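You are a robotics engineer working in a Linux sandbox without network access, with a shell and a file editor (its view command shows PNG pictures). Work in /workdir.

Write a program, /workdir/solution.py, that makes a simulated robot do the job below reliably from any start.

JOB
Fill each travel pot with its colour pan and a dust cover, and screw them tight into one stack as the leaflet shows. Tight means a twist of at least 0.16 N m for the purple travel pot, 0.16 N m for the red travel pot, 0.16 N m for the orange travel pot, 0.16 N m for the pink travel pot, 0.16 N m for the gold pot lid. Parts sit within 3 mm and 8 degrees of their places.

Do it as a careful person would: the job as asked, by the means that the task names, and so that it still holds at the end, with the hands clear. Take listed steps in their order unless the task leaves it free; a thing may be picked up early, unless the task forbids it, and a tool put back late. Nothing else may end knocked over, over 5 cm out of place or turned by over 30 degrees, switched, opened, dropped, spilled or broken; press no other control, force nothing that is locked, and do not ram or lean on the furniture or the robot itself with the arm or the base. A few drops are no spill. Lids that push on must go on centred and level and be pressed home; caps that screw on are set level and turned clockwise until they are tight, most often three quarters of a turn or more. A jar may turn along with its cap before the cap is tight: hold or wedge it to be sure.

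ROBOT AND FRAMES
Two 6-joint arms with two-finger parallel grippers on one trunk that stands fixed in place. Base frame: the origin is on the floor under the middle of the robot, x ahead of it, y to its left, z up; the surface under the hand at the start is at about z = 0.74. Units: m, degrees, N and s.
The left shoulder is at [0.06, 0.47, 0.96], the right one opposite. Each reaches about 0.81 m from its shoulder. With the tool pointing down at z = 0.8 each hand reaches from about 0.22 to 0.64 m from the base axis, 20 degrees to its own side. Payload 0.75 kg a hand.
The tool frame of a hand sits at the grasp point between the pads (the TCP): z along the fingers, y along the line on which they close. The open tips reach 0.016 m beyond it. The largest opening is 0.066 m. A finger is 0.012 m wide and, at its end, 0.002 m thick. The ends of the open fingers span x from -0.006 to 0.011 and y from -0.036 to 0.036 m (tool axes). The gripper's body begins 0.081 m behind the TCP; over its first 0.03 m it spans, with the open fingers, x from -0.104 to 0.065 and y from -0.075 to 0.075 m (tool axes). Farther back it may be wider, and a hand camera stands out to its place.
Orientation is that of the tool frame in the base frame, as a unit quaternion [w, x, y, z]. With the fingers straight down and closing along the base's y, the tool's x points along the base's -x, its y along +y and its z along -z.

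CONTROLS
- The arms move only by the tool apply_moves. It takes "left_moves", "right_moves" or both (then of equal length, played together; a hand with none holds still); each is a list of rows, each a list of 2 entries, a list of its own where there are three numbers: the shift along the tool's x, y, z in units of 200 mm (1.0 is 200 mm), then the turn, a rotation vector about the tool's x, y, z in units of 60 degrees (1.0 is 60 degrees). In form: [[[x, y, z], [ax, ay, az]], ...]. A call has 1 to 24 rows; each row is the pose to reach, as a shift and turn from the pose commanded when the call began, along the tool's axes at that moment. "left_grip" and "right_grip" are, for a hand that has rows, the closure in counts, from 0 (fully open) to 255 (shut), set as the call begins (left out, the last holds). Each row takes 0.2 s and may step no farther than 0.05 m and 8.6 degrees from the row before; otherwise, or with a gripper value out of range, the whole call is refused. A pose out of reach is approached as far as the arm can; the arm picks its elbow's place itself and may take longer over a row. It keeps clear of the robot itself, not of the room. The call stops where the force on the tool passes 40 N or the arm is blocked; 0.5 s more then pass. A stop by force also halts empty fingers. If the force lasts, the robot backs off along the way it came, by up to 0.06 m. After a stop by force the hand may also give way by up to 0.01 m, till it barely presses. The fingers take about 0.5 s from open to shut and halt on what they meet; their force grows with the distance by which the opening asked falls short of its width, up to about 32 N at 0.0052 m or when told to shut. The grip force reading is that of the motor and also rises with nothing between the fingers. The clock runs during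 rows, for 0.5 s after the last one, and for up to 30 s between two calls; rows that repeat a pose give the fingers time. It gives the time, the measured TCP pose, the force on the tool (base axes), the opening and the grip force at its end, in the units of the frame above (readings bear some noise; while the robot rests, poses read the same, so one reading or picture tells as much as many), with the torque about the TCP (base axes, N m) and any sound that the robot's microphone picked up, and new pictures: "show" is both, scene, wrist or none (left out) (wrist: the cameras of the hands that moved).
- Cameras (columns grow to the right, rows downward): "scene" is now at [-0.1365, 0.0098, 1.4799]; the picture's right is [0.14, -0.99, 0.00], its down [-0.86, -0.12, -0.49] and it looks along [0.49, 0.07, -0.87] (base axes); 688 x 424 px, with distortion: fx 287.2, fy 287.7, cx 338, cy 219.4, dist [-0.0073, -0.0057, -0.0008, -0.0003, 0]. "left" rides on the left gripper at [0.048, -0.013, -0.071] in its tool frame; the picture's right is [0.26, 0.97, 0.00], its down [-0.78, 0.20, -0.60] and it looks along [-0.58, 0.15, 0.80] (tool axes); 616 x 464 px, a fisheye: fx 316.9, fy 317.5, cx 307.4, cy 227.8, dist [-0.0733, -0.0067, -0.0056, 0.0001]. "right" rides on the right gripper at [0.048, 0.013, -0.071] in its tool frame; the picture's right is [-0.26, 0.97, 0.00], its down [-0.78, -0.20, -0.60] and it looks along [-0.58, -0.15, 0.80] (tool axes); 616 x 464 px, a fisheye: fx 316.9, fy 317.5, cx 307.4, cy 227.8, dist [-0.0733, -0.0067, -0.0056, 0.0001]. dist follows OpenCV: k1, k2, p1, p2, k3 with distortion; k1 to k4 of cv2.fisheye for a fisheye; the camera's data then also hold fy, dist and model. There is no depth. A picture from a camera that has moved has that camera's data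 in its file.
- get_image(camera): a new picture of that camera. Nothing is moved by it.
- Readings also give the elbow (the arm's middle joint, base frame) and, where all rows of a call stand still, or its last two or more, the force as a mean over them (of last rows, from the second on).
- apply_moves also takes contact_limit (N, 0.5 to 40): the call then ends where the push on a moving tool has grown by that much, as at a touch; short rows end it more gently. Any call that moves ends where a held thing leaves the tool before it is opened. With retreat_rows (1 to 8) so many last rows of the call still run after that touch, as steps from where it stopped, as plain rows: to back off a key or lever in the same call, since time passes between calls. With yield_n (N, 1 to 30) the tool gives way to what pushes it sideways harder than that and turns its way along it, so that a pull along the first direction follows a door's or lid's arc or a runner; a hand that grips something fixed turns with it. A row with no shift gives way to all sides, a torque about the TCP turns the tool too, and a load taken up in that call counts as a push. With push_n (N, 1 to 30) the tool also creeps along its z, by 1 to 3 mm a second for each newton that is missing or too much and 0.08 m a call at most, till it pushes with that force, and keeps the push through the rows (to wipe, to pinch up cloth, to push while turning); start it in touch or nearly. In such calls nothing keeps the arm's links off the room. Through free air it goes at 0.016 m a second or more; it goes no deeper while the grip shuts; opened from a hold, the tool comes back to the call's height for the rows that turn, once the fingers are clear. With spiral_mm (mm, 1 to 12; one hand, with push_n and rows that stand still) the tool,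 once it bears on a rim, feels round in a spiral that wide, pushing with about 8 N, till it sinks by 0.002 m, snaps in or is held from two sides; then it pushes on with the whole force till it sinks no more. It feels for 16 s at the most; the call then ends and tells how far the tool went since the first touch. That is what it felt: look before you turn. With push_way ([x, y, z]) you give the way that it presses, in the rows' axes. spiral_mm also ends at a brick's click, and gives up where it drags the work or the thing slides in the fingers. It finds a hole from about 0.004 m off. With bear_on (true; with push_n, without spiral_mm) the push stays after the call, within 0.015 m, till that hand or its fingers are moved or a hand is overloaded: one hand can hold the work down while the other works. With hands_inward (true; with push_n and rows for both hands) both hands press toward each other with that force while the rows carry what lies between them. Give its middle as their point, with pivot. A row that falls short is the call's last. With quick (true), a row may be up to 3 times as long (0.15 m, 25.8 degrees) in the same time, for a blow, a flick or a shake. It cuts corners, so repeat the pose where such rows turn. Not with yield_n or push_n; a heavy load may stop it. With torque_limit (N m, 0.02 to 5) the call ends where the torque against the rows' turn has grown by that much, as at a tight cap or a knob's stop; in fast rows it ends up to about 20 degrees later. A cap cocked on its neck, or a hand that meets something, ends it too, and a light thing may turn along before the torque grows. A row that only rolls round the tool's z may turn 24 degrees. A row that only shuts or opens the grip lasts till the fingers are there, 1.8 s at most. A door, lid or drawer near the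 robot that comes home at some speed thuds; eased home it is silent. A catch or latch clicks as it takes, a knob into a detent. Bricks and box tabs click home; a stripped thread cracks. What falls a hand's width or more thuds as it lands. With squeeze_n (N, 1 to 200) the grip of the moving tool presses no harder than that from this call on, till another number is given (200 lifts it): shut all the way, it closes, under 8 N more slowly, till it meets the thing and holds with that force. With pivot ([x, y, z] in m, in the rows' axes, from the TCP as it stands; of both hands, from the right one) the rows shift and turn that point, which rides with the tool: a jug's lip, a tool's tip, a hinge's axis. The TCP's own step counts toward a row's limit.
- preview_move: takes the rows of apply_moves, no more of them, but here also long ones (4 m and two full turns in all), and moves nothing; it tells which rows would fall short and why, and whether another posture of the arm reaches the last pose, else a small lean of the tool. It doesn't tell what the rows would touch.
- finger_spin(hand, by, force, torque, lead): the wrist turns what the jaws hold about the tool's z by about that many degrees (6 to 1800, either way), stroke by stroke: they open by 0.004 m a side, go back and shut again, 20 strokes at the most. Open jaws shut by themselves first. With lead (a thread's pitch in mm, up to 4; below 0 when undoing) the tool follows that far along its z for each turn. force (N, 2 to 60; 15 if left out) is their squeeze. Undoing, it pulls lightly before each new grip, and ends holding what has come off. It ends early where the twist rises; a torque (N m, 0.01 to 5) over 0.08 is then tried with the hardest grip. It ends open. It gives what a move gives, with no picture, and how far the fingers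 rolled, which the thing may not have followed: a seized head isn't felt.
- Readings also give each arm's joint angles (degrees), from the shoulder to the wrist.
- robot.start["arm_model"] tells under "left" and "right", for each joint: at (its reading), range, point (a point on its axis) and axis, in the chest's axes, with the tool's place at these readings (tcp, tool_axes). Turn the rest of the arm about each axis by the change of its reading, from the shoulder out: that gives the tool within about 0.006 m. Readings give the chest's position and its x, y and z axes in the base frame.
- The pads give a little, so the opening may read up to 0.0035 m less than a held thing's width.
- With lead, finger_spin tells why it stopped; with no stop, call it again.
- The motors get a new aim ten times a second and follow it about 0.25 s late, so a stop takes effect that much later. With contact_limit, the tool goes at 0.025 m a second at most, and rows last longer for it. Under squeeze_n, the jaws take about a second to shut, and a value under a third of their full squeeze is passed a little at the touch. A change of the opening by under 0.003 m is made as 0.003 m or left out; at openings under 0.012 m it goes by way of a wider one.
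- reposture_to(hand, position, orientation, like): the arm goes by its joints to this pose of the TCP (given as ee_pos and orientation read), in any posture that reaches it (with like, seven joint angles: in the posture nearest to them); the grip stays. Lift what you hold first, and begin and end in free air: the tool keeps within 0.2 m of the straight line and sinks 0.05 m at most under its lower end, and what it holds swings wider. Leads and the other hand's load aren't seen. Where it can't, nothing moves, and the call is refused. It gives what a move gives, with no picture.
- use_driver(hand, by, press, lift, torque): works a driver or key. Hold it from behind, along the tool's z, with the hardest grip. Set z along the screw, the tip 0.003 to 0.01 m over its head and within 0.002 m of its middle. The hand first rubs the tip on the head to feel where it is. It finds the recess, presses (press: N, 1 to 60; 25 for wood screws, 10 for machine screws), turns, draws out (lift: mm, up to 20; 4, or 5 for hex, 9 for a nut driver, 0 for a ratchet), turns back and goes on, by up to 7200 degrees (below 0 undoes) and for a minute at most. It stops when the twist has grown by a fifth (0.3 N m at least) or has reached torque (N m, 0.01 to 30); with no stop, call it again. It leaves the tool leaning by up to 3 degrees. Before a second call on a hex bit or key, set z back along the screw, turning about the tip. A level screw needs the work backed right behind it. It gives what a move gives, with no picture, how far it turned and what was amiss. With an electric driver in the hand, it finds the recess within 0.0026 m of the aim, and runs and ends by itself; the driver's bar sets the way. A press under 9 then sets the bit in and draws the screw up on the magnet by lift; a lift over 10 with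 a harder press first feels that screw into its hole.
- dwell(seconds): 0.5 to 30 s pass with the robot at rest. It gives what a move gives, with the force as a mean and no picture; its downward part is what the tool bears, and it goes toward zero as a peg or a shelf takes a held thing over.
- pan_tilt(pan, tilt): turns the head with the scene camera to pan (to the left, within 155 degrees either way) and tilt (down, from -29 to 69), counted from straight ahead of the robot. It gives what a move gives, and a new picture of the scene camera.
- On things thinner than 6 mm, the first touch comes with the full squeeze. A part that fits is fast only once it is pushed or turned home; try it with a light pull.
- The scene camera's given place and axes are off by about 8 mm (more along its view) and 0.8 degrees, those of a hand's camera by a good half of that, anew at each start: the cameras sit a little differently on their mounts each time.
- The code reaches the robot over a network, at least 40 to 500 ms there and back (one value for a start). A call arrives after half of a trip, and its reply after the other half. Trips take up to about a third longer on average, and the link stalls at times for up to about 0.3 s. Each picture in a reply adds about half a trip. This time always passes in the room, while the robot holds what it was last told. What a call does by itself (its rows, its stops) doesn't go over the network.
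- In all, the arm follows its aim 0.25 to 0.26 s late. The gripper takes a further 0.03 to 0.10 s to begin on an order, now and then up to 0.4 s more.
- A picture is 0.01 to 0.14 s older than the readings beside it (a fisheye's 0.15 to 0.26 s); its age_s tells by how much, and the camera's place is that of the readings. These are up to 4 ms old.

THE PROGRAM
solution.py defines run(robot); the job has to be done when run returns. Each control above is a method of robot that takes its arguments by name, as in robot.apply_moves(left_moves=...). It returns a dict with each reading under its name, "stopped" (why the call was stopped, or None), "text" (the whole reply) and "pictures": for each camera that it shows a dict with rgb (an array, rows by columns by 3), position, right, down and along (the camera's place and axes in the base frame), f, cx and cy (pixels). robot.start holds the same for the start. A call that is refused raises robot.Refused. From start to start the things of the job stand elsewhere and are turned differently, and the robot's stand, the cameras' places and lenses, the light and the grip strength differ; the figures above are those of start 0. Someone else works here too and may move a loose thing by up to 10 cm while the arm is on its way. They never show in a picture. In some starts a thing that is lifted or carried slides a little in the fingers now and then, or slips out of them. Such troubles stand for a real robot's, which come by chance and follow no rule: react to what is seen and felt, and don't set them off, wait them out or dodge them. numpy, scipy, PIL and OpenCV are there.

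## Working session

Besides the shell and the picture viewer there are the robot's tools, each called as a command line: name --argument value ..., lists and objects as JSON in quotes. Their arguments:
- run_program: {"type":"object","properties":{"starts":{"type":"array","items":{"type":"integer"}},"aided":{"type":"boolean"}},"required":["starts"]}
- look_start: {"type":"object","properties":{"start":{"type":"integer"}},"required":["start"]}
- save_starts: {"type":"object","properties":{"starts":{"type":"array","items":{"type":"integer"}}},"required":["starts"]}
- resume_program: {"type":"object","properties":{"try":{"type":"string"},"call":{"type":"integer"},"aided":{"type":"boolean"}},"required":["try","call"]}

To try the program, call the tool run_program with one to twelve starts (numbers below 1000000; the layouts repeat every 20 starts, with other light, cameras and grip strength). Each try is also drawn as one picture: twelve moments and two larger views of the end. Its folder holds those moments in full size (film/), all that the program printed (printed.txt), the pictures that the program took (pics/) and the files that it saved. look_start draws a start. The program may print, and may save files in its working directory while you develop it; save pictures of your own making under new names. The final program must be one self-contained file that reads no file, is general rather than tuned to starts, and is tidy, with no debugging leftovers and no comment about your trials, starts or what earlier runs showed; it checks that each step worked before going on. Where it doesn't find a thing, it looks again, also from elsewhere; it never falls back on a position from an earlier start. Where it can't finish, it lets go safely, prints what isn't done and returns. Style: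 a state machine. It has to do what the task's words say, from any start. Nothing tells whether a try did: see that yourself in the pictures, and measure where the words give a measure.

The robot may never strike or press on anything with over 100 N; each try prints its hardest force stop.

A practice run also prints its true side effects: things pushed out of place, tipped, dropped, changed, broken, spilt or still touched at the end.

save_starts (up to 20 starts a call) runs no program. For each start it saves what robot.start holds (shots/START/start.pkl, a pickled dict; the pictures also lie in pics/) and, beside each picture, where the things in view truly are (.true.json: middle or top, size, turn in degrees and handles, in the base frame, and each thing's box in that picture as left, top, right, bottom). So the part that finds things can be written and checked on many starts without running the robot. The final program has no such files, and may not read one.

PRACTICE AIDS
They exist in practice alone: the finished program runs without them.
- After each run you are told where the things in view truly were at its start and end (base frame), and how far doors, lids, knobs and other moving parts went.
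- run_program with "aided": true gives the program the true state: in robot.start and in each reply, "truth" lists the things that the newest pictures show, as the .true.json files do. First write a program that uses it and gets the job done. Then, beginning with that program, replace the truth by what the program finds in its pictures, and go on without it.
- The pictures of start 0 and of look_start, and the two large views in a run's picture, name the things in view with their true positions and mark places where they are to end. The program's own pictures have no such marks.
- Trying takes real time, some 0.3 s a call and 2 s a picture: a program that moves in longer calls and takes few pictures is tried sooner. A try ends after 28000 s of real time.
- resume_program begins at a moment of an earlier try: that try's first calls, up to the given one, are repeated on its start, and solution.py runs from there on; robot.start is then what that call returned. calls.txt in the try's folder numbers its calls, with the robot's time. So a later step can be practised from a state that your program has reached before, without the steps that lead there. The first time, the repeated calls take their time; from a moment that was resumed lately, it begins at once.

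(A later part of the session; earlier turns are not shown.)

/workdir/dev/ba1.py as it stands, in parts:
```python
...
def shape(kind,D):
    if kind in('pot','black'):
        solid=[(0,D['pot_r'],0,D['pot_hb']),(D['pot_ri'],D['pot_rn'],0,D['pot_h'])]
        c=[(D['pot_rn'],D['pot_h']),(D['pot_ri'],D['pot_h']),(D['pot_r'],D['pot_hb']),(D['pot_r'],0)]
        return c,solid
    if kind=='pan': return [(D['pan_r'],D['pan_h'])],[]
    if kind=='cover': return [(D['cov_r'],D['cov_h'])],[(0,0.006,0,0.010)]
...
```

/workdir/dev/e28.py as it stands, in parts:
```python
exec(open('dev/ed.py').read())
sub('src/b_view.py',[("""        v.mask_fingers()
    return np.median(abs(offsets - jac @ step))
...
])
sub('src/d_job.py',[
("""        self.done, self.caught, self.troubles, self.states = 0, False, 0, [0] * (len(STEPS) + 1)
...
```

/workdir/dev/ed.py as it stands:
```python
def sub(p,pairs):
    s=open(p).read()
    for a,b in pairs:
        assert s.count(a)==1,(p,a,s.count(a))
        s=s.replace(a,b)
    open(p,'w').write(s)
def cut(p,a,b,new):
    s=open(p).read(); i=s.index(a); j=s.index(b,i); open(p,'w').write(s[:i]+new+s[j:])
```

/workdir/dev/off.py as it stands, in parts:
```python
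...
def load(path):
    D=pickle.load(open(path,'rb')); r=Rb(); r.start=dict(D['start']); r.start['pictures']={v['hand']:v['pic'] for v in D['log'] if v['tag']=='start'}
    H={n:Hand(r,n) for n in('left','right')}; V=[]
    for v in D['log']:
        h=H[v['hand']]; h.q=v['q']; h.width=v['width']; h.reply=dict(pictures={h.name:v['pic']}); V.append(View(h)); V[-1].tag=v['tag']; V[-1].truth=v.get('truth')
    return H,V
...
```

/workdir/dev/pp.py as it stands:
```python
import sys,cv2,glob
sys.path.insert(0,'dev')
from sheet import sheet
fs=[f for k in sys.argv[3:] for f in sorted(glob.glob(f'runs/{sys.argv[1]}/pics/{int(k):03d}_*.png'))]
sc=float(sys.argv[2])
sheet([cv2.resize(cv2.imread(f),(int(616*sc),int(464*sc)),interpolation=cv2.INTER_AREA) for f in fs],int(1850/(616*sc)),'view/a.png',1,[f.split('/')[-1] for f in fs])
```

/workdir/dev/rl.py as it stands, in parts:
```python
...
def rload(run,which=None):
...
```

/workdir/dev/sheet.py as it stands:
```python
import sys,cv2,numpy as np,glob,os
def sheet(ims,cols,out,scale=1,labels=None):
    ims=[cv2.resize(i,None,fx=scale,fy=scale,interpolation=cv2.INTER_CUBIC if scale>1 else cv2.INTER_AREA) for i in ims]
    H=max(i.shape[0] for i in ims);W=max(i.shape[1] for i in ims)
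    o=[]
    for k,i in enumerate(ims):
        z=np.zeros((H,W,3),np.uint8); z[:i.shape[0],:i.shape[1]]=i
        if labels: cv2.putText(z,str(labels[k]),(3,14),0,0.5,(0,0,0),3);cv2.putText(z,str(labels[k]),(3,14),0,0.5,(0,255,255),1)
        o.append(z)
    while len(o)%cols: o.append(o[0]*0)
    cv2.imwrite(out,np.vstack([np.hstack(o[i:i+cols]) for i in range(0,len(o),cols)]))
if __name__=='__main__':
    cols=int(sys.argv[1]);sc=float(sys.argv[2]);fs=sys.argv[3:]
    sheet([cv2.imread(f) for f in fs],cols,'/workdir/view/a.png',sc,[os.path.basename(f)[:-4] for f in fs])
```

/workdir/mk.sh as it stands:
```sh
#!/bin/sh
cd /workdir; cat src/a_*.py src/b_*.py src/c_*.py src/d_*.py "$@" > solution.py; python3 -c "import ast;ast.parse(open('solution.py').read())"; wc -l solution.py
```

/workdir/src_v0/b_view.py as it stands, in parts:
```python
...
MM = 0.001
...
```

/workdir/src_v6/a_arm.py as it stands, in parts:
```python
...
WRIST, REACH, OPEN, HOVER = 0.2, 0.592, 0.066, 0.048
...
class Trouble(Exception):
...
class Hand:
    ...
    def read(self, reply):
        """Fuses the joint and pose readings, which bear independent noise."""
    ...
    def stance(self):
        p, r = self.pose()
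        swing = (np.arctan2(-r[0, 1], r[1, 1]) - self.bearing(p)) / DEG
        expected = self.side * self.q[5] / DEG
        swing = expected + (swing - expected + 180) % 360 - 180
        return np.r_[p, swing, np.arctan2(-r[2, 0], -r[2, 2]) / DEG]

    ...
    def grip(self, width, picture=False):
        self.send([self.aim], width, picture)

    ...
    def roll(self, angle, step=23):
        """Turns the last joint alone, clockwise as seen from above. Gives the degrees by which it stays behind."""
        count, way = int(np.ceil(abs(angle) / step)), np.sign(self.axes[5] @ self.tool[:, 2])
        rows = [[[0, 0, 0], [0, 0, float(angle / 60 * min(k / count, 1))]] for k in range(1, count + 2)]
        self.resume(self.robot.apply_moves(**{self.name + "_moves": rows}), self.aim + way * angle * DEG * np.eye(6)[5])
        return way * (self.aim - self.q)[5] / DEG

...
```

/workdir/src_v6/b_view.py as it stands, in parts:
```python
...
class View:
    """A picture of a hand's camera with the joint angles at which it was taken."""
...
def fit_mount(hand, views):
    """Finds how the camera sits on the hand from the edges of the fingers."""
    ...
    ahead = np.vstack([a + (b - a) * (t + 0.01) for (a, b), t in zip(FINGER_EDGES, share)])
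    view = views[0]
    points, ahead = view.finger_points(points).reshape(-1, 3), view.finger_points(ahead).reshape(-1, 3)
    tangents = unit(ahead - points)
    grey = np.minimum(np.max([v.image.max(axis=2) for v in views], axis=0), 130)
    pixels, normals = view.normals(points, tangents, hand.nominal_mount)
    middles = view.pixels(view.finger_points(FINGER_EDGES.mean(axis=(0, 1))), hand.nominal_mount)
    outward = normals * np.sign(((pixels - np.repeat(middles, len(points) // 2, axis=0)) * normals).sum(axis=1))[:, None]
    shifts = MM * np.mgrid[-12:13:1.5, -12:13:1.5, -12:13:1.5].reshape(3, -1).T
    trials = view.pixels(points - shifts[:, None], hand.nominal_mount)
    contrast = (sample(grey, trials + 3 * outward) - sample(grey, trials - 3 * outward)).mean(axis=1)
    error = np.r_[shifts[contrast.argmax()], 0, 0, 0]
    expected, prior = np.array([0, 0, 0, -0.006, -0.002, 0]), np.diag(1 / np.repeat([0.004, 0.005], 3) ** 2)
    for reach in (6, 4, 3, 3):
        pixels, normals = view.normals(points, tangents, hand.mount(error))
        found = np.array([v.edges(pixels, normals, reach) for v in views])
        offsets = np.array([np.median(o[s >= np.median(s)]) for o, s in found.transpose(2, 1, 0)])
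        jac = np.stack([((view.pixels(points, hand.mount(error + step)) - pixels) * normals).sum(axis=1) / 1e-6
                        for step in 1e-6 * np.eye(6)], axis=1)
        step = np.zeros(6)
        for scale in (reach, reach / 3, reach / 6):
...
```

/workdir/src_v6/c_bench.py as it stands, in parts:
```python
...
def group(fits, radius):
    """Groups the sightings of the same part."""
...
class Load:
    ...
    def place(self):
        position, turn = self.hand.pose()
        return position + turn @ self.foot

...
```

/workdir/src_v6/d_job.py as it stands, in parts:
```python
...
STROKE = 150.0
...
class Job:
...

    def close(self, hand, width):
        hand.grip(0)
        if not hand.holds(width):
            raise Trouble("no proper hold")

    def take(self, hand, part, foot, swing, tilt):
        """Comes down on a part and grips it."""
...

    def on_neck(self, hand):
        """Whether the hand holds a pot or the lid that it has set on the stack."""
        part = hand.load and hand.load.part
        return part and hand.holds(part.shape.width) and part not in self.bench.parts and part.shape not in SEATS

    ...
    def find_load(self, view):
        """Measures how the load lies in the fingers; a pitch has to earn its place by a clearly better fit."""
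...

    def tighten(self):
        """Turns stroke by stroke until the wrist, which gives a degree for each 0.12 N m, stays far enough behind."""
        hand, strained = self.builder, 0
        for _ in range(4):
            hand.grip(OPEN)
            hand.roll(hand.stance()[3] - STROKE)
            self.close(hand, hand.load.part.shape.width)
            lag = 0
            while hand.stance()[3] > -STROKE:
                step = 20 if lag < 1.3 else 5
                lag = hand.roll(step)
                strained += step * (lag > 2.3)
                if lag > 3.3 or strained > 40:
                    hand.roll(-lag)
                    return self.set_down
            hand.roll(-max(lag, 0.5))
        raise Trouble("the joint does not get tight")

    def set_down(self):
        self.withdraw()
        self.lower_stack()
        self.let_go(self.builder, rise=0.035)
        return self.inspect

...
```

View /workdir/view/a.png

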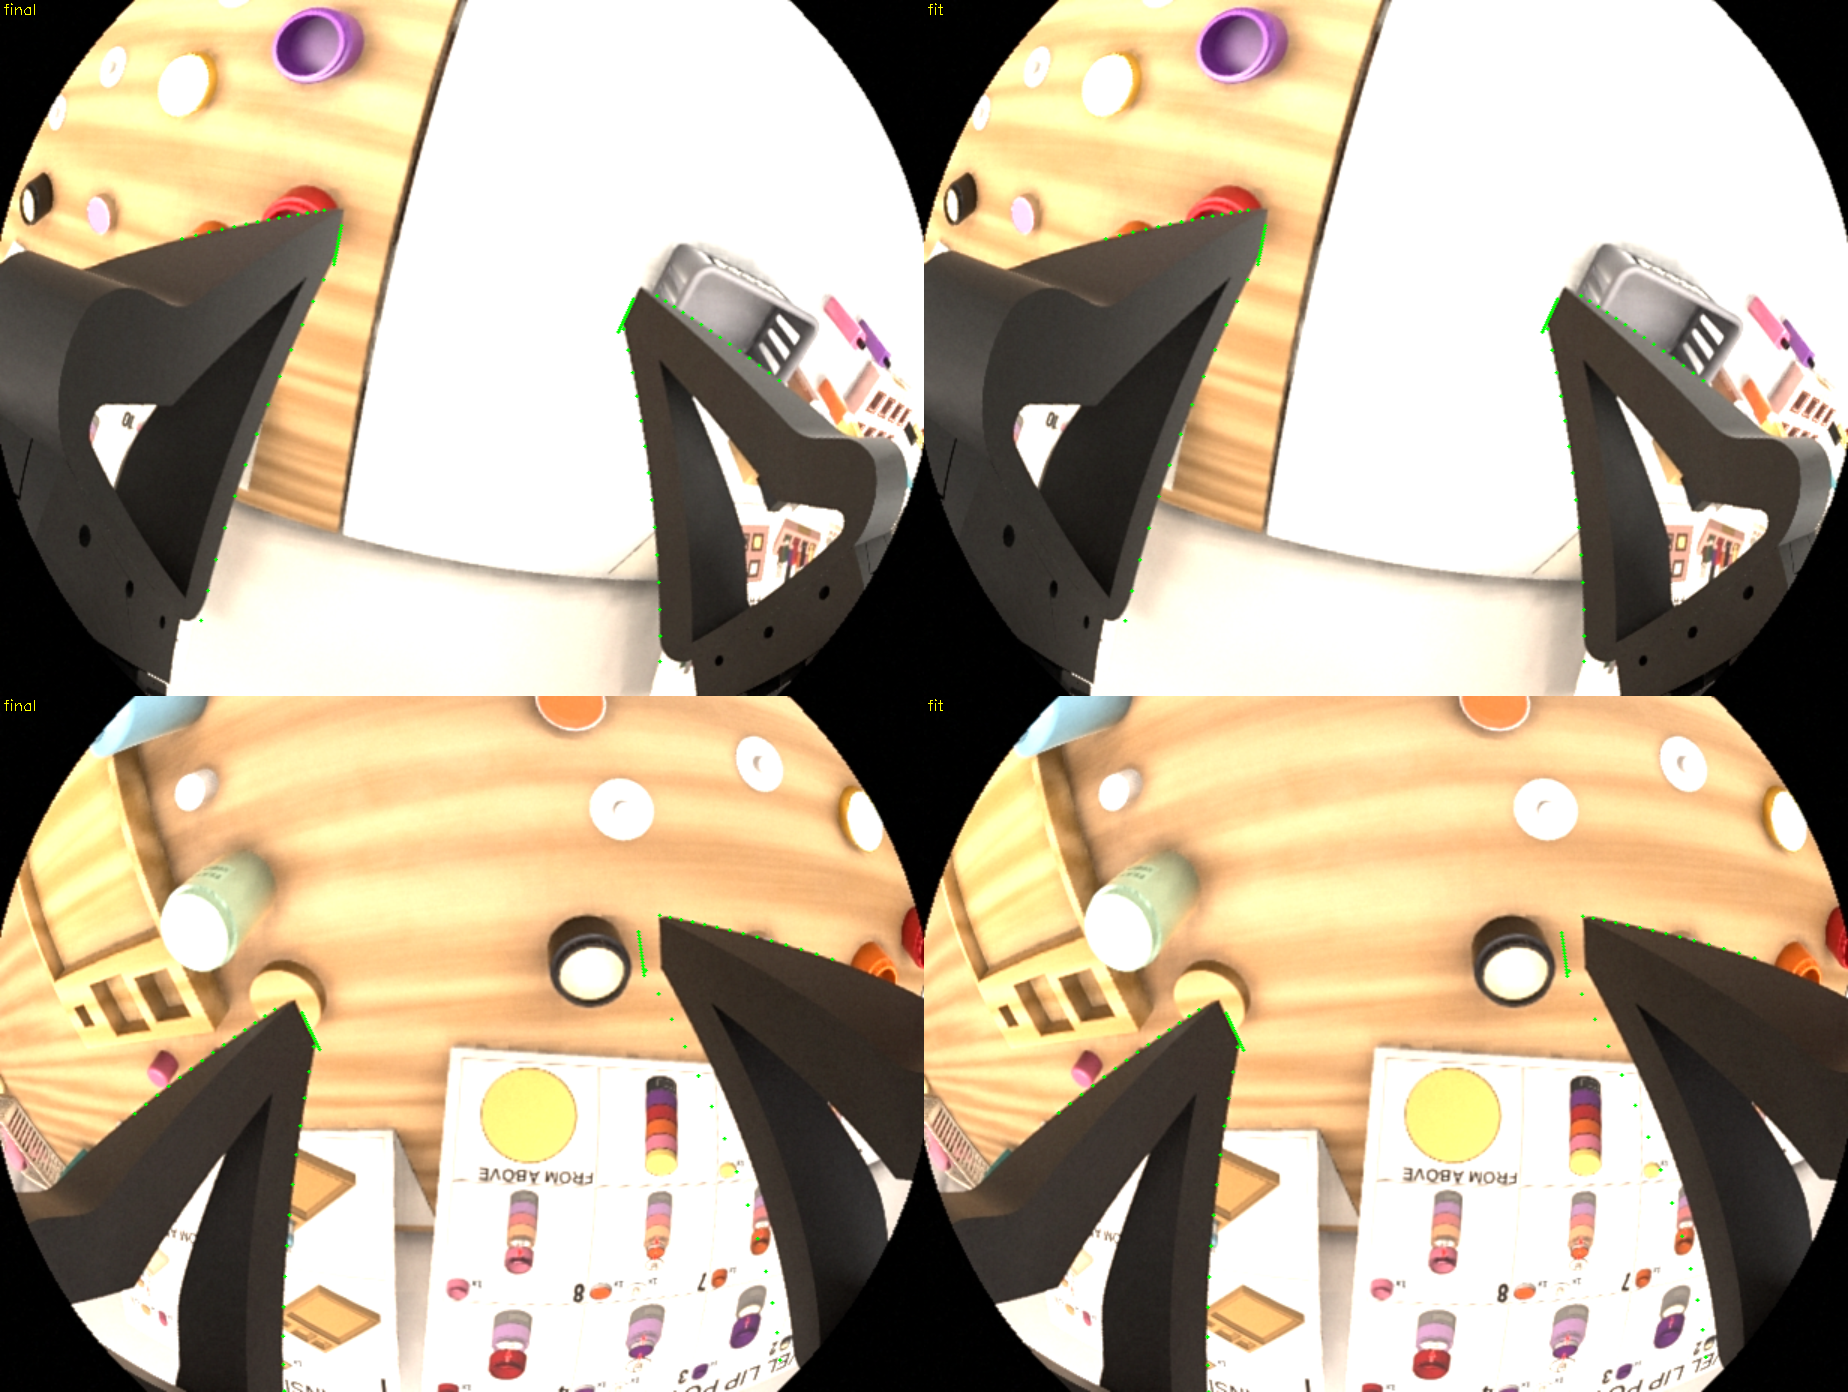

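```bash
cd /workdir; sed -n 715,753p runs/036_start405/trace.txt | cut -c1-200; echo; sed -n 835,857p runs/036_start405/trace.txt | cut -c1-200; python3 dev/sum.py 036_start405 TIGHTEN | cut -c1-200; python3 dev/pp.py 035_start405 0.6 44 94 ; grep -n "finger_force" -r runs/035_start405/*.txt | head -3
```

```text
     miss [ 2.07  3.23  7.34 -0.1  -0.89] lag [-0.12  0.49  0.54  0.01  0.   -0.1 ]
STRAIGHTEN 6  real 928
HOLD 6  real 928
  #310 675.7 l st [566.77 116.4  935.08  -0.1   89.98] w 66.0 F [-5.3, 4.7, 3.4] M [0.14, 0.18, 0.04]  
  #311 677.6 r st [ 463.21 -114.55  859.75  149.28   -0.46] w 47.6 F [1.2, 0.6, -2.7] M [-0.08, 0.01, 0.0]  
     miss [-1.91 -2.07 -5.45 -0.05  0.43] lag [ 0.05 -0.05 -0.98 -0.06  0.56 -0.01]
  #312 682.1 l st [ 459.74 -109.63  821.59    0.05   89.64] w 66.0 F [-0.6, 2.4, -2.5] M [-0.2, -0.11, -0.02]  
     miss [-1.14  0.78 -2.3   0.05 -0.36] lag [-0.04  0.03 -0.33 -0.1  -0.02  0.14]
  #313 683.7 l st [ 459.73 -109.8   821.74    0.04   89.6 ] w 66.0 F [-2.1, 2.4, -0.9] M [-0.13, -0.02, 0.05]  
     miss [-1.15  0.61 -2.15  0.04 -0.4 ] lag [-0.07  0.06 -0.35 -0.09 -0.09 -0.06]
  #314 685.2 l st [ 460.03 -110.24  823.82    0.05   90.12] w 66.0 F [0.7, -0.1, -2.0] M [-0.11, -0.07, -0.02]  
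     miss [-0.84  0.16 -0.07  0.05  0.12] lag [-0.07  0.02 -0.18 -0.09  0.27  0.23]
  #315 686.8 l st [ 462.7  -108.53  823.98    0.2    90.07] w 48.3 F [1.6, -1.4, 0.5] M [0.03, -0.14, -0.11]  
TIGHTEN 6  real 952
  #316 687.9 r st [ 463.3  -114.35  861.43  149.42   -0.53] w 66.0 F [-3.5, -2.8, -2.1] M [0.24, -0.08, 0.02]  
  #317 689.0 r st [ 463.85 -113.8   861.74  149.61   -0.79] w 66.0 F [6.1, 6.6, -0.4] M [-0.18, 0.2, -0.07]  
     roll -1 lag -0.22
  #318 690.5 r st [ 463.54 -114.33  862.09  149.53   -0.61] w 47.6 F [-1.1, -1.3, -0.2] M [0.03, 0.04, -0.08]  
  #319 691.6 r st [ 463.22 -113.59  862.06  133.12   -0.92] w 48.3 F [0.7, -0.4, 0.4] M [-0.15, 0.15, 0.51]  
     roll 20 lag 3.09
  #320 692.7 r st [ 465.05 -115.53  863.02  126.51   -0.88] w 47.6 F [-8.1, -10.4, 0.2] M [0.12, -0.3, 0.25]  
     roll 5 lag 1.49
  #321 693.8 r st [ 466.82 -117.14  863.48  121.86   -1.  ] w 46.9 F [-1.1, -3.9, 0.0] M [-0.05, -0.03, 0.24]  
     roll 5 lag 1.78
  #322 694.9 r st [ 467.92 -118.47  863.59  118.06   -0.99] w 46.2 F [-3.7, -5.7, -0.1] M [0.06, -0.02, 0.45]  
     roll 5 lag 2.98
  #323 696.0 r st [ 469.98 -119.9   863.47  112.53   -1.11] w 45.9 F [-4.0, -8.0, -0.1] M [0.1, -0.13, 0.36]  
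     roll 5 lag 2.38
  #324 697.1 r st [ 468.76 -119.12  863.71  108.15   -1.08] w 45.9 F [-2.9, -5.3, -2.4] M [-0.02, 0.03, 0.42]  
     roll 5 lag 2.99
  #325 698.3 r st [ 467.74 -117.71  864.09  102.72   -1.03] w 45.9 F [-9.9, -10.5, -5.5] M [0.17, -0.27, 0.4]  
     roll 5 lag 2.58
  #326 699.9 r st [ 469.62 -120.01  864.3    95.33   -0.98] w 43.2 F [-1.8, -5.3, -1.8] M [-0.16, -0.07, 0.05]  
     roll 5 lag 0.19
  #327 701.5 r st [ 474.19 -125.13  864.66   75.98   -0.92] w 33.7 F [-3.8, -8.5, -1.9] M [0.01, -0.22, 0.16]  
     roll 20 lag 0.78
  #328 703.1 r st [ 475.76 -126.93  864.92   55.53   -0.71] w 0.0 F [-5.3, -5.7, -1.8] M [0.15, -0.23, 0.01] ['stopped in row 2 (right hand): the held thing left the tool; the commanded pose is now th
TROUBLE stopped in row 2 (right hand): the held thing left the tool; the commanded pose is now the measured one
RECOVER 6  real 989

HOLD 6  real 1100
  #361 802.9 l st [573.45 120.04 935.93   0.    90.24] w 65.6 F [-5.1, 4.0, 3.8] M [0.16, 0.18, -0.01]  
  #362 805.0 r st [ 474.5  -109.63  855.85  149.96    0.36] w 49.3 F [-0.7, 0.9, -2.7] M [0.16, -0.13, 0.02]  
     miss [-0.48  0.39 -2.67 -0.12  0.17] lag [-0.07 -0.31  0.07  0.01  0.04 -0.13]
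  #363 809.5 l st [ 471.19 -103.77  815.93    0.05   89.79] w 65.6 F [0.6, -0.3, -1.2] M [0.16, 0.08, -0.03]  
     miss [ 0.29  1.96 -1.81  0.05 -0.21] lag [ 0.1   0.05 -0.38 -0.1   0.14  0.04]
  #364 811.0 l st [ 470.97 -105.14  815.87   -0.15   89.88] w 65.6 F [3.1, -6.0, -4.1] M [0.09, 0.09, 0.05]  
     miss [ 0.07  0.59 -1.87 -0.15 -0.12] lag [ 0.09 -0.16 -0.01  0.3   0.05 -0.09]
  #365 812.6 l st [ 471.09 -105.1   816.03   -0.15   89.9 ] w 49.0 F [2.1, -0.1, 0.4] M [0.25, 0.17, 0.0]  
TIGHTEN 6  real 1126
  #366 813.6 r st [ 475.01 -109.26  856.67  150.01    0.13] w 66.0 F [9.4, 8.0, -0.6] M [-0.18, 0.19, -0.04]  
  #367 814.7 r st [ 475.02 -109.32  856.66  150.01    0.13] w 66.0 F [8.5, 8.5, 0.1] M [-0.16, 0.18, 0.0]  
     roll 0 lag -0.12
  #368 816.3 r st [ 474.62 -109.89  856.98  150.02    0.33] w 49.3 F [-3.5, -3.0, -0.3] M [0.21, -0.16, 0.01]  
  #369 817.4 r st [ 476.84 -112.82  856.94  133.24   -0.02] w 47.9 F [6.4, 3.9, -0.5] M [-0.09, 0.08, 0.46]  
     roll 20 lag 2.87
  #370 819.0 r st [ 478.73 -114.43  856.96  127.04   -0.14] w 46.6 F [1.9, 0.5, 0.3] M [-0.07, -0.18, 0.28]  
     roll 5 lag 1.68
  #371 820.6 r st [ 480.61 -115.7   856.98  121.46   -0.32] w 44.5 F [10.6, 7.2, -0.2] M [-0.33, 0.1, 0.15]  
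     roll 5 lag 1.08
  #372 822.5 r st [ 485.27 -122.5   858.17  100.41   -0.43] w 0.0 F [-6.6, -6.2, -1.5] M [0.13, -0.19, 0.02] ['stopped in row 2 (right hand): the held thing left the tool; the commanded pose is now th
TROUBLE stopped in row 2 (right hand): the held thing left the tool; the commanded pose is now the measured one
RECOVER 6  real 1149
== runs/036_start405/trace.txt
TIGHTEN0 | 0.4 0.5 0.4 0.3 0.3 0.8 0.7 0.4 0.4 0.5 0.9 2.2 2.3 4.0
TIGHTEN3 | 0.7 0.7 0.7 0.7 0.8 0.8 0.6 0.8 0.4 0.5 0.7 1.9 2.0 2.4 2.3 2.5 2.4 2.7 1.0 3.3 3.0
TIGHTEN6 | 0.8 0.6 0.7 0.6 0.7 1.1 0.8 0.8 0.7 0.7 0.8 0.8 0.7 0.8 1.7 1.9 | 2.6 1.3 0.6 !stopped in row 2 (right hand): the held thing left the tool; the commanded pose is now the measured one TROUBL
TIGHTEN6 3.1 1.5 1.8 3.0 2.4 3.0 2.6 0.2 0.8 !stopped in row 2 (right hand): the held thing left the tool; the commanded pose is now the measured one TROUBLE stopped in row 2 (right hand): the held th
TIGHTEN6 2.9 1.7 1.1 !stopped in row 2 (right hand): the held thing left the tool; the commanded pose is now the measured one TROUBLE stopped in row 2 (right hand): the held thing left the tool; the c
TIGHTEN6 2.4 3.4
TIGHTEN9 0.3 0.5 0.3 0.6 0.3 0.3 0.2 0.5 0.7 0.5 0.6 0.8 0.3 0.2 0.5 0.6 | 0.6 0.5 0.6 0.2 0.4 0.6 0.3 0.5 0.4 1.0 2.0 2.6 3.9
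TIGHTEN12 | 0.6 0.5 0.7 0.8 0.9 0.4 0.6 0.8 0.5 0.8 0.4 0.7 1.4 2.0 2.3 2.3 3.2 1.8 2.7 2.7 3.3
```

```bash
cd /workdir; cat > dev/x4.py <<'E'
import re,glob,numpy as np
rows=[]
for p in sorted(glob.glob('runs/0[23]*/trace.txt')):
    if int(p[5:8])<24: continue
    L=open(p).read().split('\n'); i=0
    while i<len(L):
        if L[i].startswith('TIGHTEN'):
            j=i+1; seq=[]; last=None; st=L[i].split()[1]
            while j<len(L) and not re.match(r'[A-Z_]+ \d',L[j]):
                m=re.match(r'\s+#\d+ \S+ . st \[(.*?)\] w (\S+) .* M \[(.*?)\]',L[j])
                if m: last=(np.array(list(map(float,m.group(1).split()))),float(m.group(2)),float(m.group(3).split(',')[2]))
                m=re.match(r'\s+roll (\S+) lag (\S+)',L[j])
                if m:
                    if float(m.group(1))>0: seq.append((float(m.group(1)),float(m.group(2)),*last))
                    elif float(m.group(1))<-20: seq.append(None)
                j+=1
            S=[s for s in seq if s]
            if S:
                w=np.array([s[3] for s in S]); P=np.array([s[2][:2] for s in S])
                k=next((k for k,s in enumerate(S) if s[1]>1.3),0)
                rows.append((w.max()-w.min(),np.linalg.norm(P-P[0],axis=1).max(),p[5:-10],st,len(S),' '.join('%d:%.1f/%.1f'%(s[0],s[1],s[3]) for s in S[-8:])))
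            i=j
        else: i+=1
print(len(rows))
for r in sorted(rows,key=lambda r:-r[0])[:30]: print('%.1f %.1f'%r[:2],*r[2:])
print(np.percentile([r[0] for r in rows],[50,75,90,95]),np.percentile([r[1] for r in rows],[50,75,90,95]))
E
python3 dev/x4.py
```

```text
225
14.6 15.9 036_start405 6 9 5:1.5/47.6 5:1.8/46.9 5:3.0/46.2 5:2.4/45.9 5:3.0/45.9 5:2.6/45.9 5:0.2/43.2 20:0.8/33.7
6.8 10.1 036_start405 6 19 20:0.8/49.0 20:0.7/49.0 20:0.8/49.0 20:1.7/49.0 5:1.9/49.0 20:2.6/48.6 5:1.3/47.3 20:0.6/42.2
3.4 4.7 036_start405 6 3 20:2.9/47.9 5:1.7/46.6 5:1.1/44.5
1.0 2.0 028_start217 3 17 20:0.4/49.3 20:0.7/49.3 20:0.4/49.3 20:0.4/49.3 20:0.4/49.3 20:0.4/49.3 20:2.1/49.3 20:4.1/48.3
0.9 2.3 026_start0 3 28 20:0.3/48.3 20:0.7/48.3 20:0.5/48.3 20:0.5/48.3 20:0.2/48.3 20:1.1/48.3 20:2.2/48.3 5:4.0/48.3
0.8 2.0 024_start3 0 17 5:1.2/48.0 20:3.1/48.0 5:3.1/48.0 5:2.8/48.0 5:2.3/48.0 5:1.9/48.4 5:2.5/48.4 5:5.1/48.4
0.8 8.1 028_start219 12 18 20:0.4/48.8 20:0.8/48.8 20:1.2/48.8 20:2.4/48.8 5:3.0/48.8 5:3.3/48.8 5:2.0/48.1 5:3.9/48.0
0.7 0.8 024_start17 3 21 20:0.5/49.2 20:0.5/49.2 20:0.6/49.2 20:1.8/48.5 5:2.0/48.5 5:2.5/48.5 5:2.7/48.5 5:4.3/48.5
0.7 2.6 024_start9 3 17 20:0.3/49.1 20:0.2/49.1 20:0.5/49.1 20:0.2/49.1 20:0.3/49.1 20:1.0/49.1 20:2.2/49.1 20:6.0/48.4
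0.7 3.0 025_start18 9 31 20:0.6/49.2 20:0.5/49.2 20:0.8/49.2 20:0.5/49.2 20:0.5/49.2 20:1.1/49.2 20:2.3/49.2 5:5.9/49.2
0.7 2.4 027_start126 12 20 20:0.7/49.0 20:0.7/49.0 20:0.5/49.0 20:0.6/49.0 20:2.3/48.6 5:2.4/48.6 5:2.7/48.6 5:3.4/48.3
0.7 2.1 036_start405 12 21 5:2.0/49.0 5:2.3/49.0 5:2.3/49.0 5:3.2/49.0 5:1.8/49.0 5:2.7/48.6 5:2.7/48.3 5:3.3/48.3
0.7 2.4 028_start203 3 23 20:0.3/49.3 20:0.6/48.6 20:0.5/48.6 20:0.7/48.6 20:0.8/48.6 20:2.2/48.6 5:2.2/48.6 5:4.0/48.6
0.6 3.1 024_start16 3 27 20:0.3/48.5 20:0.6/48.5 20:0.5/48.5 20:1.6/48.5 5:1.7/48.5 5:2.1/48.5 5:2.4/48.5 5:4.6/48.5
0.6 3.1 024_start19 9 17 20:0.2/49.1 20:0.2/49.1 20:0.5/49.1 20:0.2/49.1 20:0.3/49.1 20:1.1/49.1 20:2.4/49.1 20:6.4/48.5
0.6 1.1 024_start19 12 17 20:0.2/48.9 20:0.6/48.9 20:0.5/48.9 20:0.7/48.9 20:0.4/48.9 20:0.2/48.9 20:2.0/48.9 20:4.7/48.3
0.6 3.2 025_start0 3 28 20:0.6/48.6 20:0.5/48.6 20:0.5/48.6 20:0.7/48.6 20:0.7/48.6 20:1.1/48.6 20:2.2/48.6 5:4.2/48.6
0.6 5.0 028_start209 12 20 20:1.3/49.1 20:2.4/49.1 5:2.6/49.1 5:3.2/49.1 5:2.5/49.1 5:2.8/49.1 5:2.1/48.8 20:2.6/48.5
0.6 2.1 028_start216 12 18 20:1.1/49.0 20:1.9/49.0 5:2.6/49.0 5:2.7/49.0 5:3.0/49.2 5:1.5/48.8 5:2.8/48.6 5:3.7/48.6
0.6 3.6 034_start379 12 18 20:0.6/49.0 20:1.8/49.0 5:2.3/49.0 5:2.4/49.0 5:3.3/49.0 5:1.7/48.8 5:2.4/48.6 5:3.4/48.4
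0.5 4.0 026_start18 9 29 20:0.6/49.0 20:0.6/49.0 20:0.4/49.0 20:0.5/49.0 20:0.9/49.0 20:2.0/49.0 5:3.2/49.0 5:4.2/48.8
0.5 7.6 034_start390 3 19 20:0.5/48.6 20:0.6/48.6 20:0.4/48.6 20:1.0/48.6 20:2.0/48.6 20:1.4/49.1 5:1.9/49.1 5:3.3/49.1
0.4 5.2 027_start132 6 29 20:0.7/48.8 20:0.6/48.8 20:0.5/48.8 20:0.5/48.8 20:0.6/48.8 20:1.8/48.8 5:2.6/48.8 5:4.6/48.8
0.4 3.6 025_start3 12 24 20:1.5/48.8 5:1.6/48.8 5:2.3/48.8 5:2.0/48.8 5:3.0/48.8 5:2.5/48.4 5:2.9/48.4 5:3.4/48.4
0.4 1.7 026_start16 3 28 20:-0.0/48.8 20:0.3/48.8 20:0.1/48.8 20:0.6/48.8 20:0.7/48.8 20:0.7/48.8 20:2.7/48.8 5:3.4/48.8
0.4 2.3 027_start126 9 16 20:0.6/49.0 20:0.6/49.0 20:0.8/49.0 20:1.1/49.0 20:2.3/49.0 5:2.5/49.0 5:3.3/48.6 5:5.1/48.6
0.4 2.2 028_start203 12 19 20:0.7/48.6 20:0.6/48.6 20:0.7/48.6 20:0.7/48.6 20:1.9/48.6 20:2.6/48.6 5:2.7/48.2 5:3.5/48.2
0.4 2.2 034_start206 9 29 20:0.3/48.6 20:0.6/48.6 20:0.4/48.6 20:0.5/48.6 20:1.1/48.6 20:2.4/48.6 5:3.1/48.6 5:4.1/48.6
0.4 2.6 034_start390 9 15 20:0.5/48.8 20:0.4/48.8 20:0.3/48.8 20:0.5/48.8 20:0.2/48.8 20:1.3/48.8 20:2.9/48.6 5:3.8/48.4
0.4 2.3 036_start405 9 29 20:0.6/49.0 20:0.3/49.0 20:0.5/49.0 20:0.4/49.0 20:1.0/49.0 20:2.0/49.0 5:2.6/49.0 5:3.9/49.0
[0.  0.2 0.4 0.7] [2.18689277 2.95330324 4.20640828 6.01030716]
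```

```bash
cd /workdir; python3 - <<'E'
exec(open('dev/ed.py').read())
sub('src/b_view.py',[("""    shifts = MM * np.mgrid[-12:13:1.5, -12:13:1.5, -12:13:1.5].reshape(3, -1).T
""","""    shifts = MM * np.mgrid[-15:16:1.5, -15:16:1.5, -27:28:1.5].reshape(3, -1).T @ hand.nominal_mount[1].T
"""),("np.repeat([0.004, 0.005], 3)","np.repeat([0.005, 0.005], 3)")])
sub('src/b_view.py',[("np.diag(1 / np.repeat([0.005, 0.005], 3) ** 2)","np.eye(6) / 0.005 ** 2")])
cut('src/d_job.py','    def tighten(self):','    def set_down(self):','''    def tighten(self):
        """Turns stroke by stroke until the wrist, which gives a degree for each 0.13 N m, stays far enough behind. The opening
        shrinks where the pads slip and begin to ride off."""
        hand, lags, slipped = self.builder, np.array([1.3]), False
        for _ in range(6):
            self.wind_back(slipped)
            if slipped and lags.max() > 2.3:
                return self.set_down
            width, slipped = hand.width, False
            while hand.stance()[3] > -STROKE and not slipped:
                lags = np.append(lags, hand.roll(20 if lags[-3:].max() < 1.3 else 5))
                slipped = hand.width < width - 0.0009
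                if not slipped and (lags[-1] > 3.3 or np.maximum(lags - 1.7, 0).sum() > 6):
                    hand.roll(-lags[-1])
                    return self.set_down
            hand.roll(-max(lags[-1], 0.5))
        raise Trouble("the joint does not get tight")

''')
sub('src/d_job.py',[('''    def on_neck(self, hand):''','''    def wind_back(self, look):
        """Takes a fresh hold for a stroke, and looks, if asked to, whether the part lies in the middle of the pads."""
        hand, part = self.builder, self.builder.load.part
        hand.grip(OPEN)
        hand.roll(hand.stance()[3] - STROKE)
        self.close(hand, part.shape.width, look)
        if look and self.find_load(View(hand)) and abs(hand.load.foot[0]) > 0.002:
            self.take(hand, part, hand.load.place(), STROKE, 0)

    def on_neck(self, hand):'''),('''    def close(self, hand, width):
        hand.grip(0)''','''    def close(self, hand, width, picture=False):
        hand.grip(0, picture)''')])
E
cat dev/ed.py; grep -n "def tighten" -A22 src/d_job.py
cat > dev/x5.py <<'E'
exec(open('dev/evl.py').read().split("import os\nRUNS")[0])
import time
for p in sorted(glob.glob('runs/0[23]*/log.pkl')):
    if int(p[5:8])<24 or int(p[5:8]) in (25,26): continue
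    r=p[5:-8]
    H,V=rload(r+'/',lambda k,v:v['tag'] in('survey','start') and k<12)
    s=r
    for h in H.values():
        e=h.error[9:].copy(); t=time.time(); fit_mount(h,[v for v in V.values() if v.hand is h]); d=1000*(h.error[9:12]-e[:3])
        s+=f' {d} {"!!" if abs(d).max()>0.8 else ""}'
        if abs(d).max()>0.8: s+=f'{1000*h.error[9:12]}'
    print(s,'%.1f'%(time.time()-t))
E
python3 dev/x5.py
```

```text
def sub(p,pairs):
    s=open(p).read()
    for a,b in pairs:
        assert s.count(a)==1,(p,a,s.count(a))
        s=s.replace(a,b)
    open(p,'w').write(s)
def cut(p,a,b,new):
    s=open(p).read(); i=s.index(a); j=s.index(b,i); open(p,'w').write(s[:i]+new+s[j:])
471:    def tighten(self):
472-        """Turns stroke by stroke until the wrist, which gives a degree for each 0.13 N m, stays far enough behind. The opening
473-        shrinks where the pads slip and begin to ride off."""
474-        hand, lags, slipped = self.builder, np.array([1.3]), False
475-        for _ in range(6):
476-            self.wind_back(slipped)
477-            if slipped and lags.max() > 2.3:
478-                return self.set_down
479-            width, slipped = hand.width, False
480-            while hand.stance()[3] > -STROKE and not slipped:
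481-                lags = np.append(lags, hand.roll(20 if lags[-3:].max() < 1.3 else 5))
482-                slipped = hand.width < width - 0.0009
483-                if not slipped and (lags[-1] > 3.3 or np.maximum(lags - 1.7, 0).sum() > 6):
484-                    hand.roll(-lags[-1])
485-                    return self.set_down
486-            hand.roll(-max(lags[-1], 0.5))
487-        raise Trouble("the joint does not get tight")
488-
489-    def set_down(self):
490-        self.withdraw()
491-        self.lower_stack()
492-        self.let_go(self.builder, rise=0.035)
493-        return self.inspect
024_start0 [ 0.1 -0.2  0.3]  [0.1 0.  0.1]  0.1
024_start1 [ 0.1 -0.1  0.2]  [-0.   0.3  0.2]  0.1
024_start16 [-0.  -0.1  0. ]  [-0.1  0.2  0.1]  0.1
024_start17 [-0.   0.1 -0.1]  [-0.   0.1  0. ]  0.1
024_start18 [-0.  -0.1  0. ]  [-0.1  0.2  0.1]  0.2
024_start19 [ 0.1 -0.   0.2]  [0.1 0.1 0.1]  0.1
024_start2 [0.1 0.1 0.1]  [0.  0.1 0.1]  0.1
024_start3 [-0.  -0.1  0.1]  [-0.  0. -0.]  0.2
024_start4 [ 0.  -0.1  0.1]  [-0.2 -0.  -0.3]  0.1
024_start5 [ 0.1 -0.1  0.2]  [-0.   0.3  0.2]  0.1
024_start7 [ 0.   0.1 -0.1]  [-0.2  0.4  0.1]  0.2
024_start9 [ 0.1 -0.4  0.4]  [-0.   0.3  0.1]  0.2
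027_start126 [ 0.  -0.2  0.1]  [-0.   0.4  0.2]  0.2
027_start128 [ 0.  -0.2  0.1]  [0.1 0.5 0.4]  0.2
027_start130 [ 0.  -0.1  0.1]  [-0.1  0.  -0.1]  0.2
027_start131 [ 0.1 -0.4  0.3]  [-0. -0.  0.]  0.1
027_start132 [ 0.1 -0.1  0.1]  [0.  0.2 0.1]  0.1
027_start133 [ 0.2 -0.1  0.4]  [0.1 0.1 0.1]  0.1
027_start134 [-0.1  0.2  0. ]  [0.1 0.  0.1]  0.1
027_start135 [-0.   0.1 -0.1]  [-0.   0.1  0. ]  0.1
028_start200 [ 0.  -0.1  0.1]  [0.2 0.2 0.3]  0.1
028_start201 [-0.1 -0.3  0.1]  [ 0.  -0.1  0.1]  0.1
028_start202 [0.1 0.2 0. ]  [ 0.  -0.   0.1]  0.1
028_start203 [ 0.  -0.1  0.1]  [-0.1  0.2  0. ]  0.1
028_start204 [-0.  -0.1  0.1]  [ 0.  -0.2 -0. ]  0.1
028_start205 [-0.   0.  -0.1]  [0.  0.3 0.2]  0.1
028_start207 [ 0.  -0.   0.1]  [0.  0.2 0.2]  0.1
028_start209 [-0.1 -0.1 -0. ]  [-0.   0.1  0.1]  0.1
028_start216 [ 0.  -0.2  0.1]  [ 0. -0.  0.]  0.1
028_start217 [0.1 0.1 0.1]  [-0.   0.2  0.1]  0.1
028_start218 [ 0.   0.1 -0.1]  [-0.   0.2  0. ]  0.1
028_start219 [ 0.1 -0.2  0.1]  [-0.   0.3  0.1]  0.1
034_start202 [-0.  0. -0.]  [0.  0.1 0.1]  0.1
034_start206 [-0.1 -0.  -0.1]  [-0.1  0.1 -0. ]  0.1
034_start315 [-0.  -0.1  0. ]  [-0.1  0.1 -0. ]  0.1
034_start319 [ 0.1 -0.2  0.2]  [-0.1  0.2  0.1]  0.1
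034_start321 [ 0.1 -0.1  0.2]  [0.1 0.4 0.4]  0.1
034_start372 [ 0.  -0.2  0.2]  [-0.   0.1  0. ]  0.1
034_start379 [ 0.  -0.1  0.1]  [0.1 0.3 0.3]  0.1
034_start390 [-0.   0.  -0.1]  [-0.1  0.4  0.1]  0.1
036_start405 [ 0.  -0.2  0.1]  [0.  0.2 0.1]  0.1
036_start407 [ 0. -0.  0.]  [-1.3 -3.4  4.3] !![-5.1 -5.  17.3] 0.1
```

```bash
cd /workdir; ./mk.sh dev/hook.py
```

```text
1508 solution.py
```

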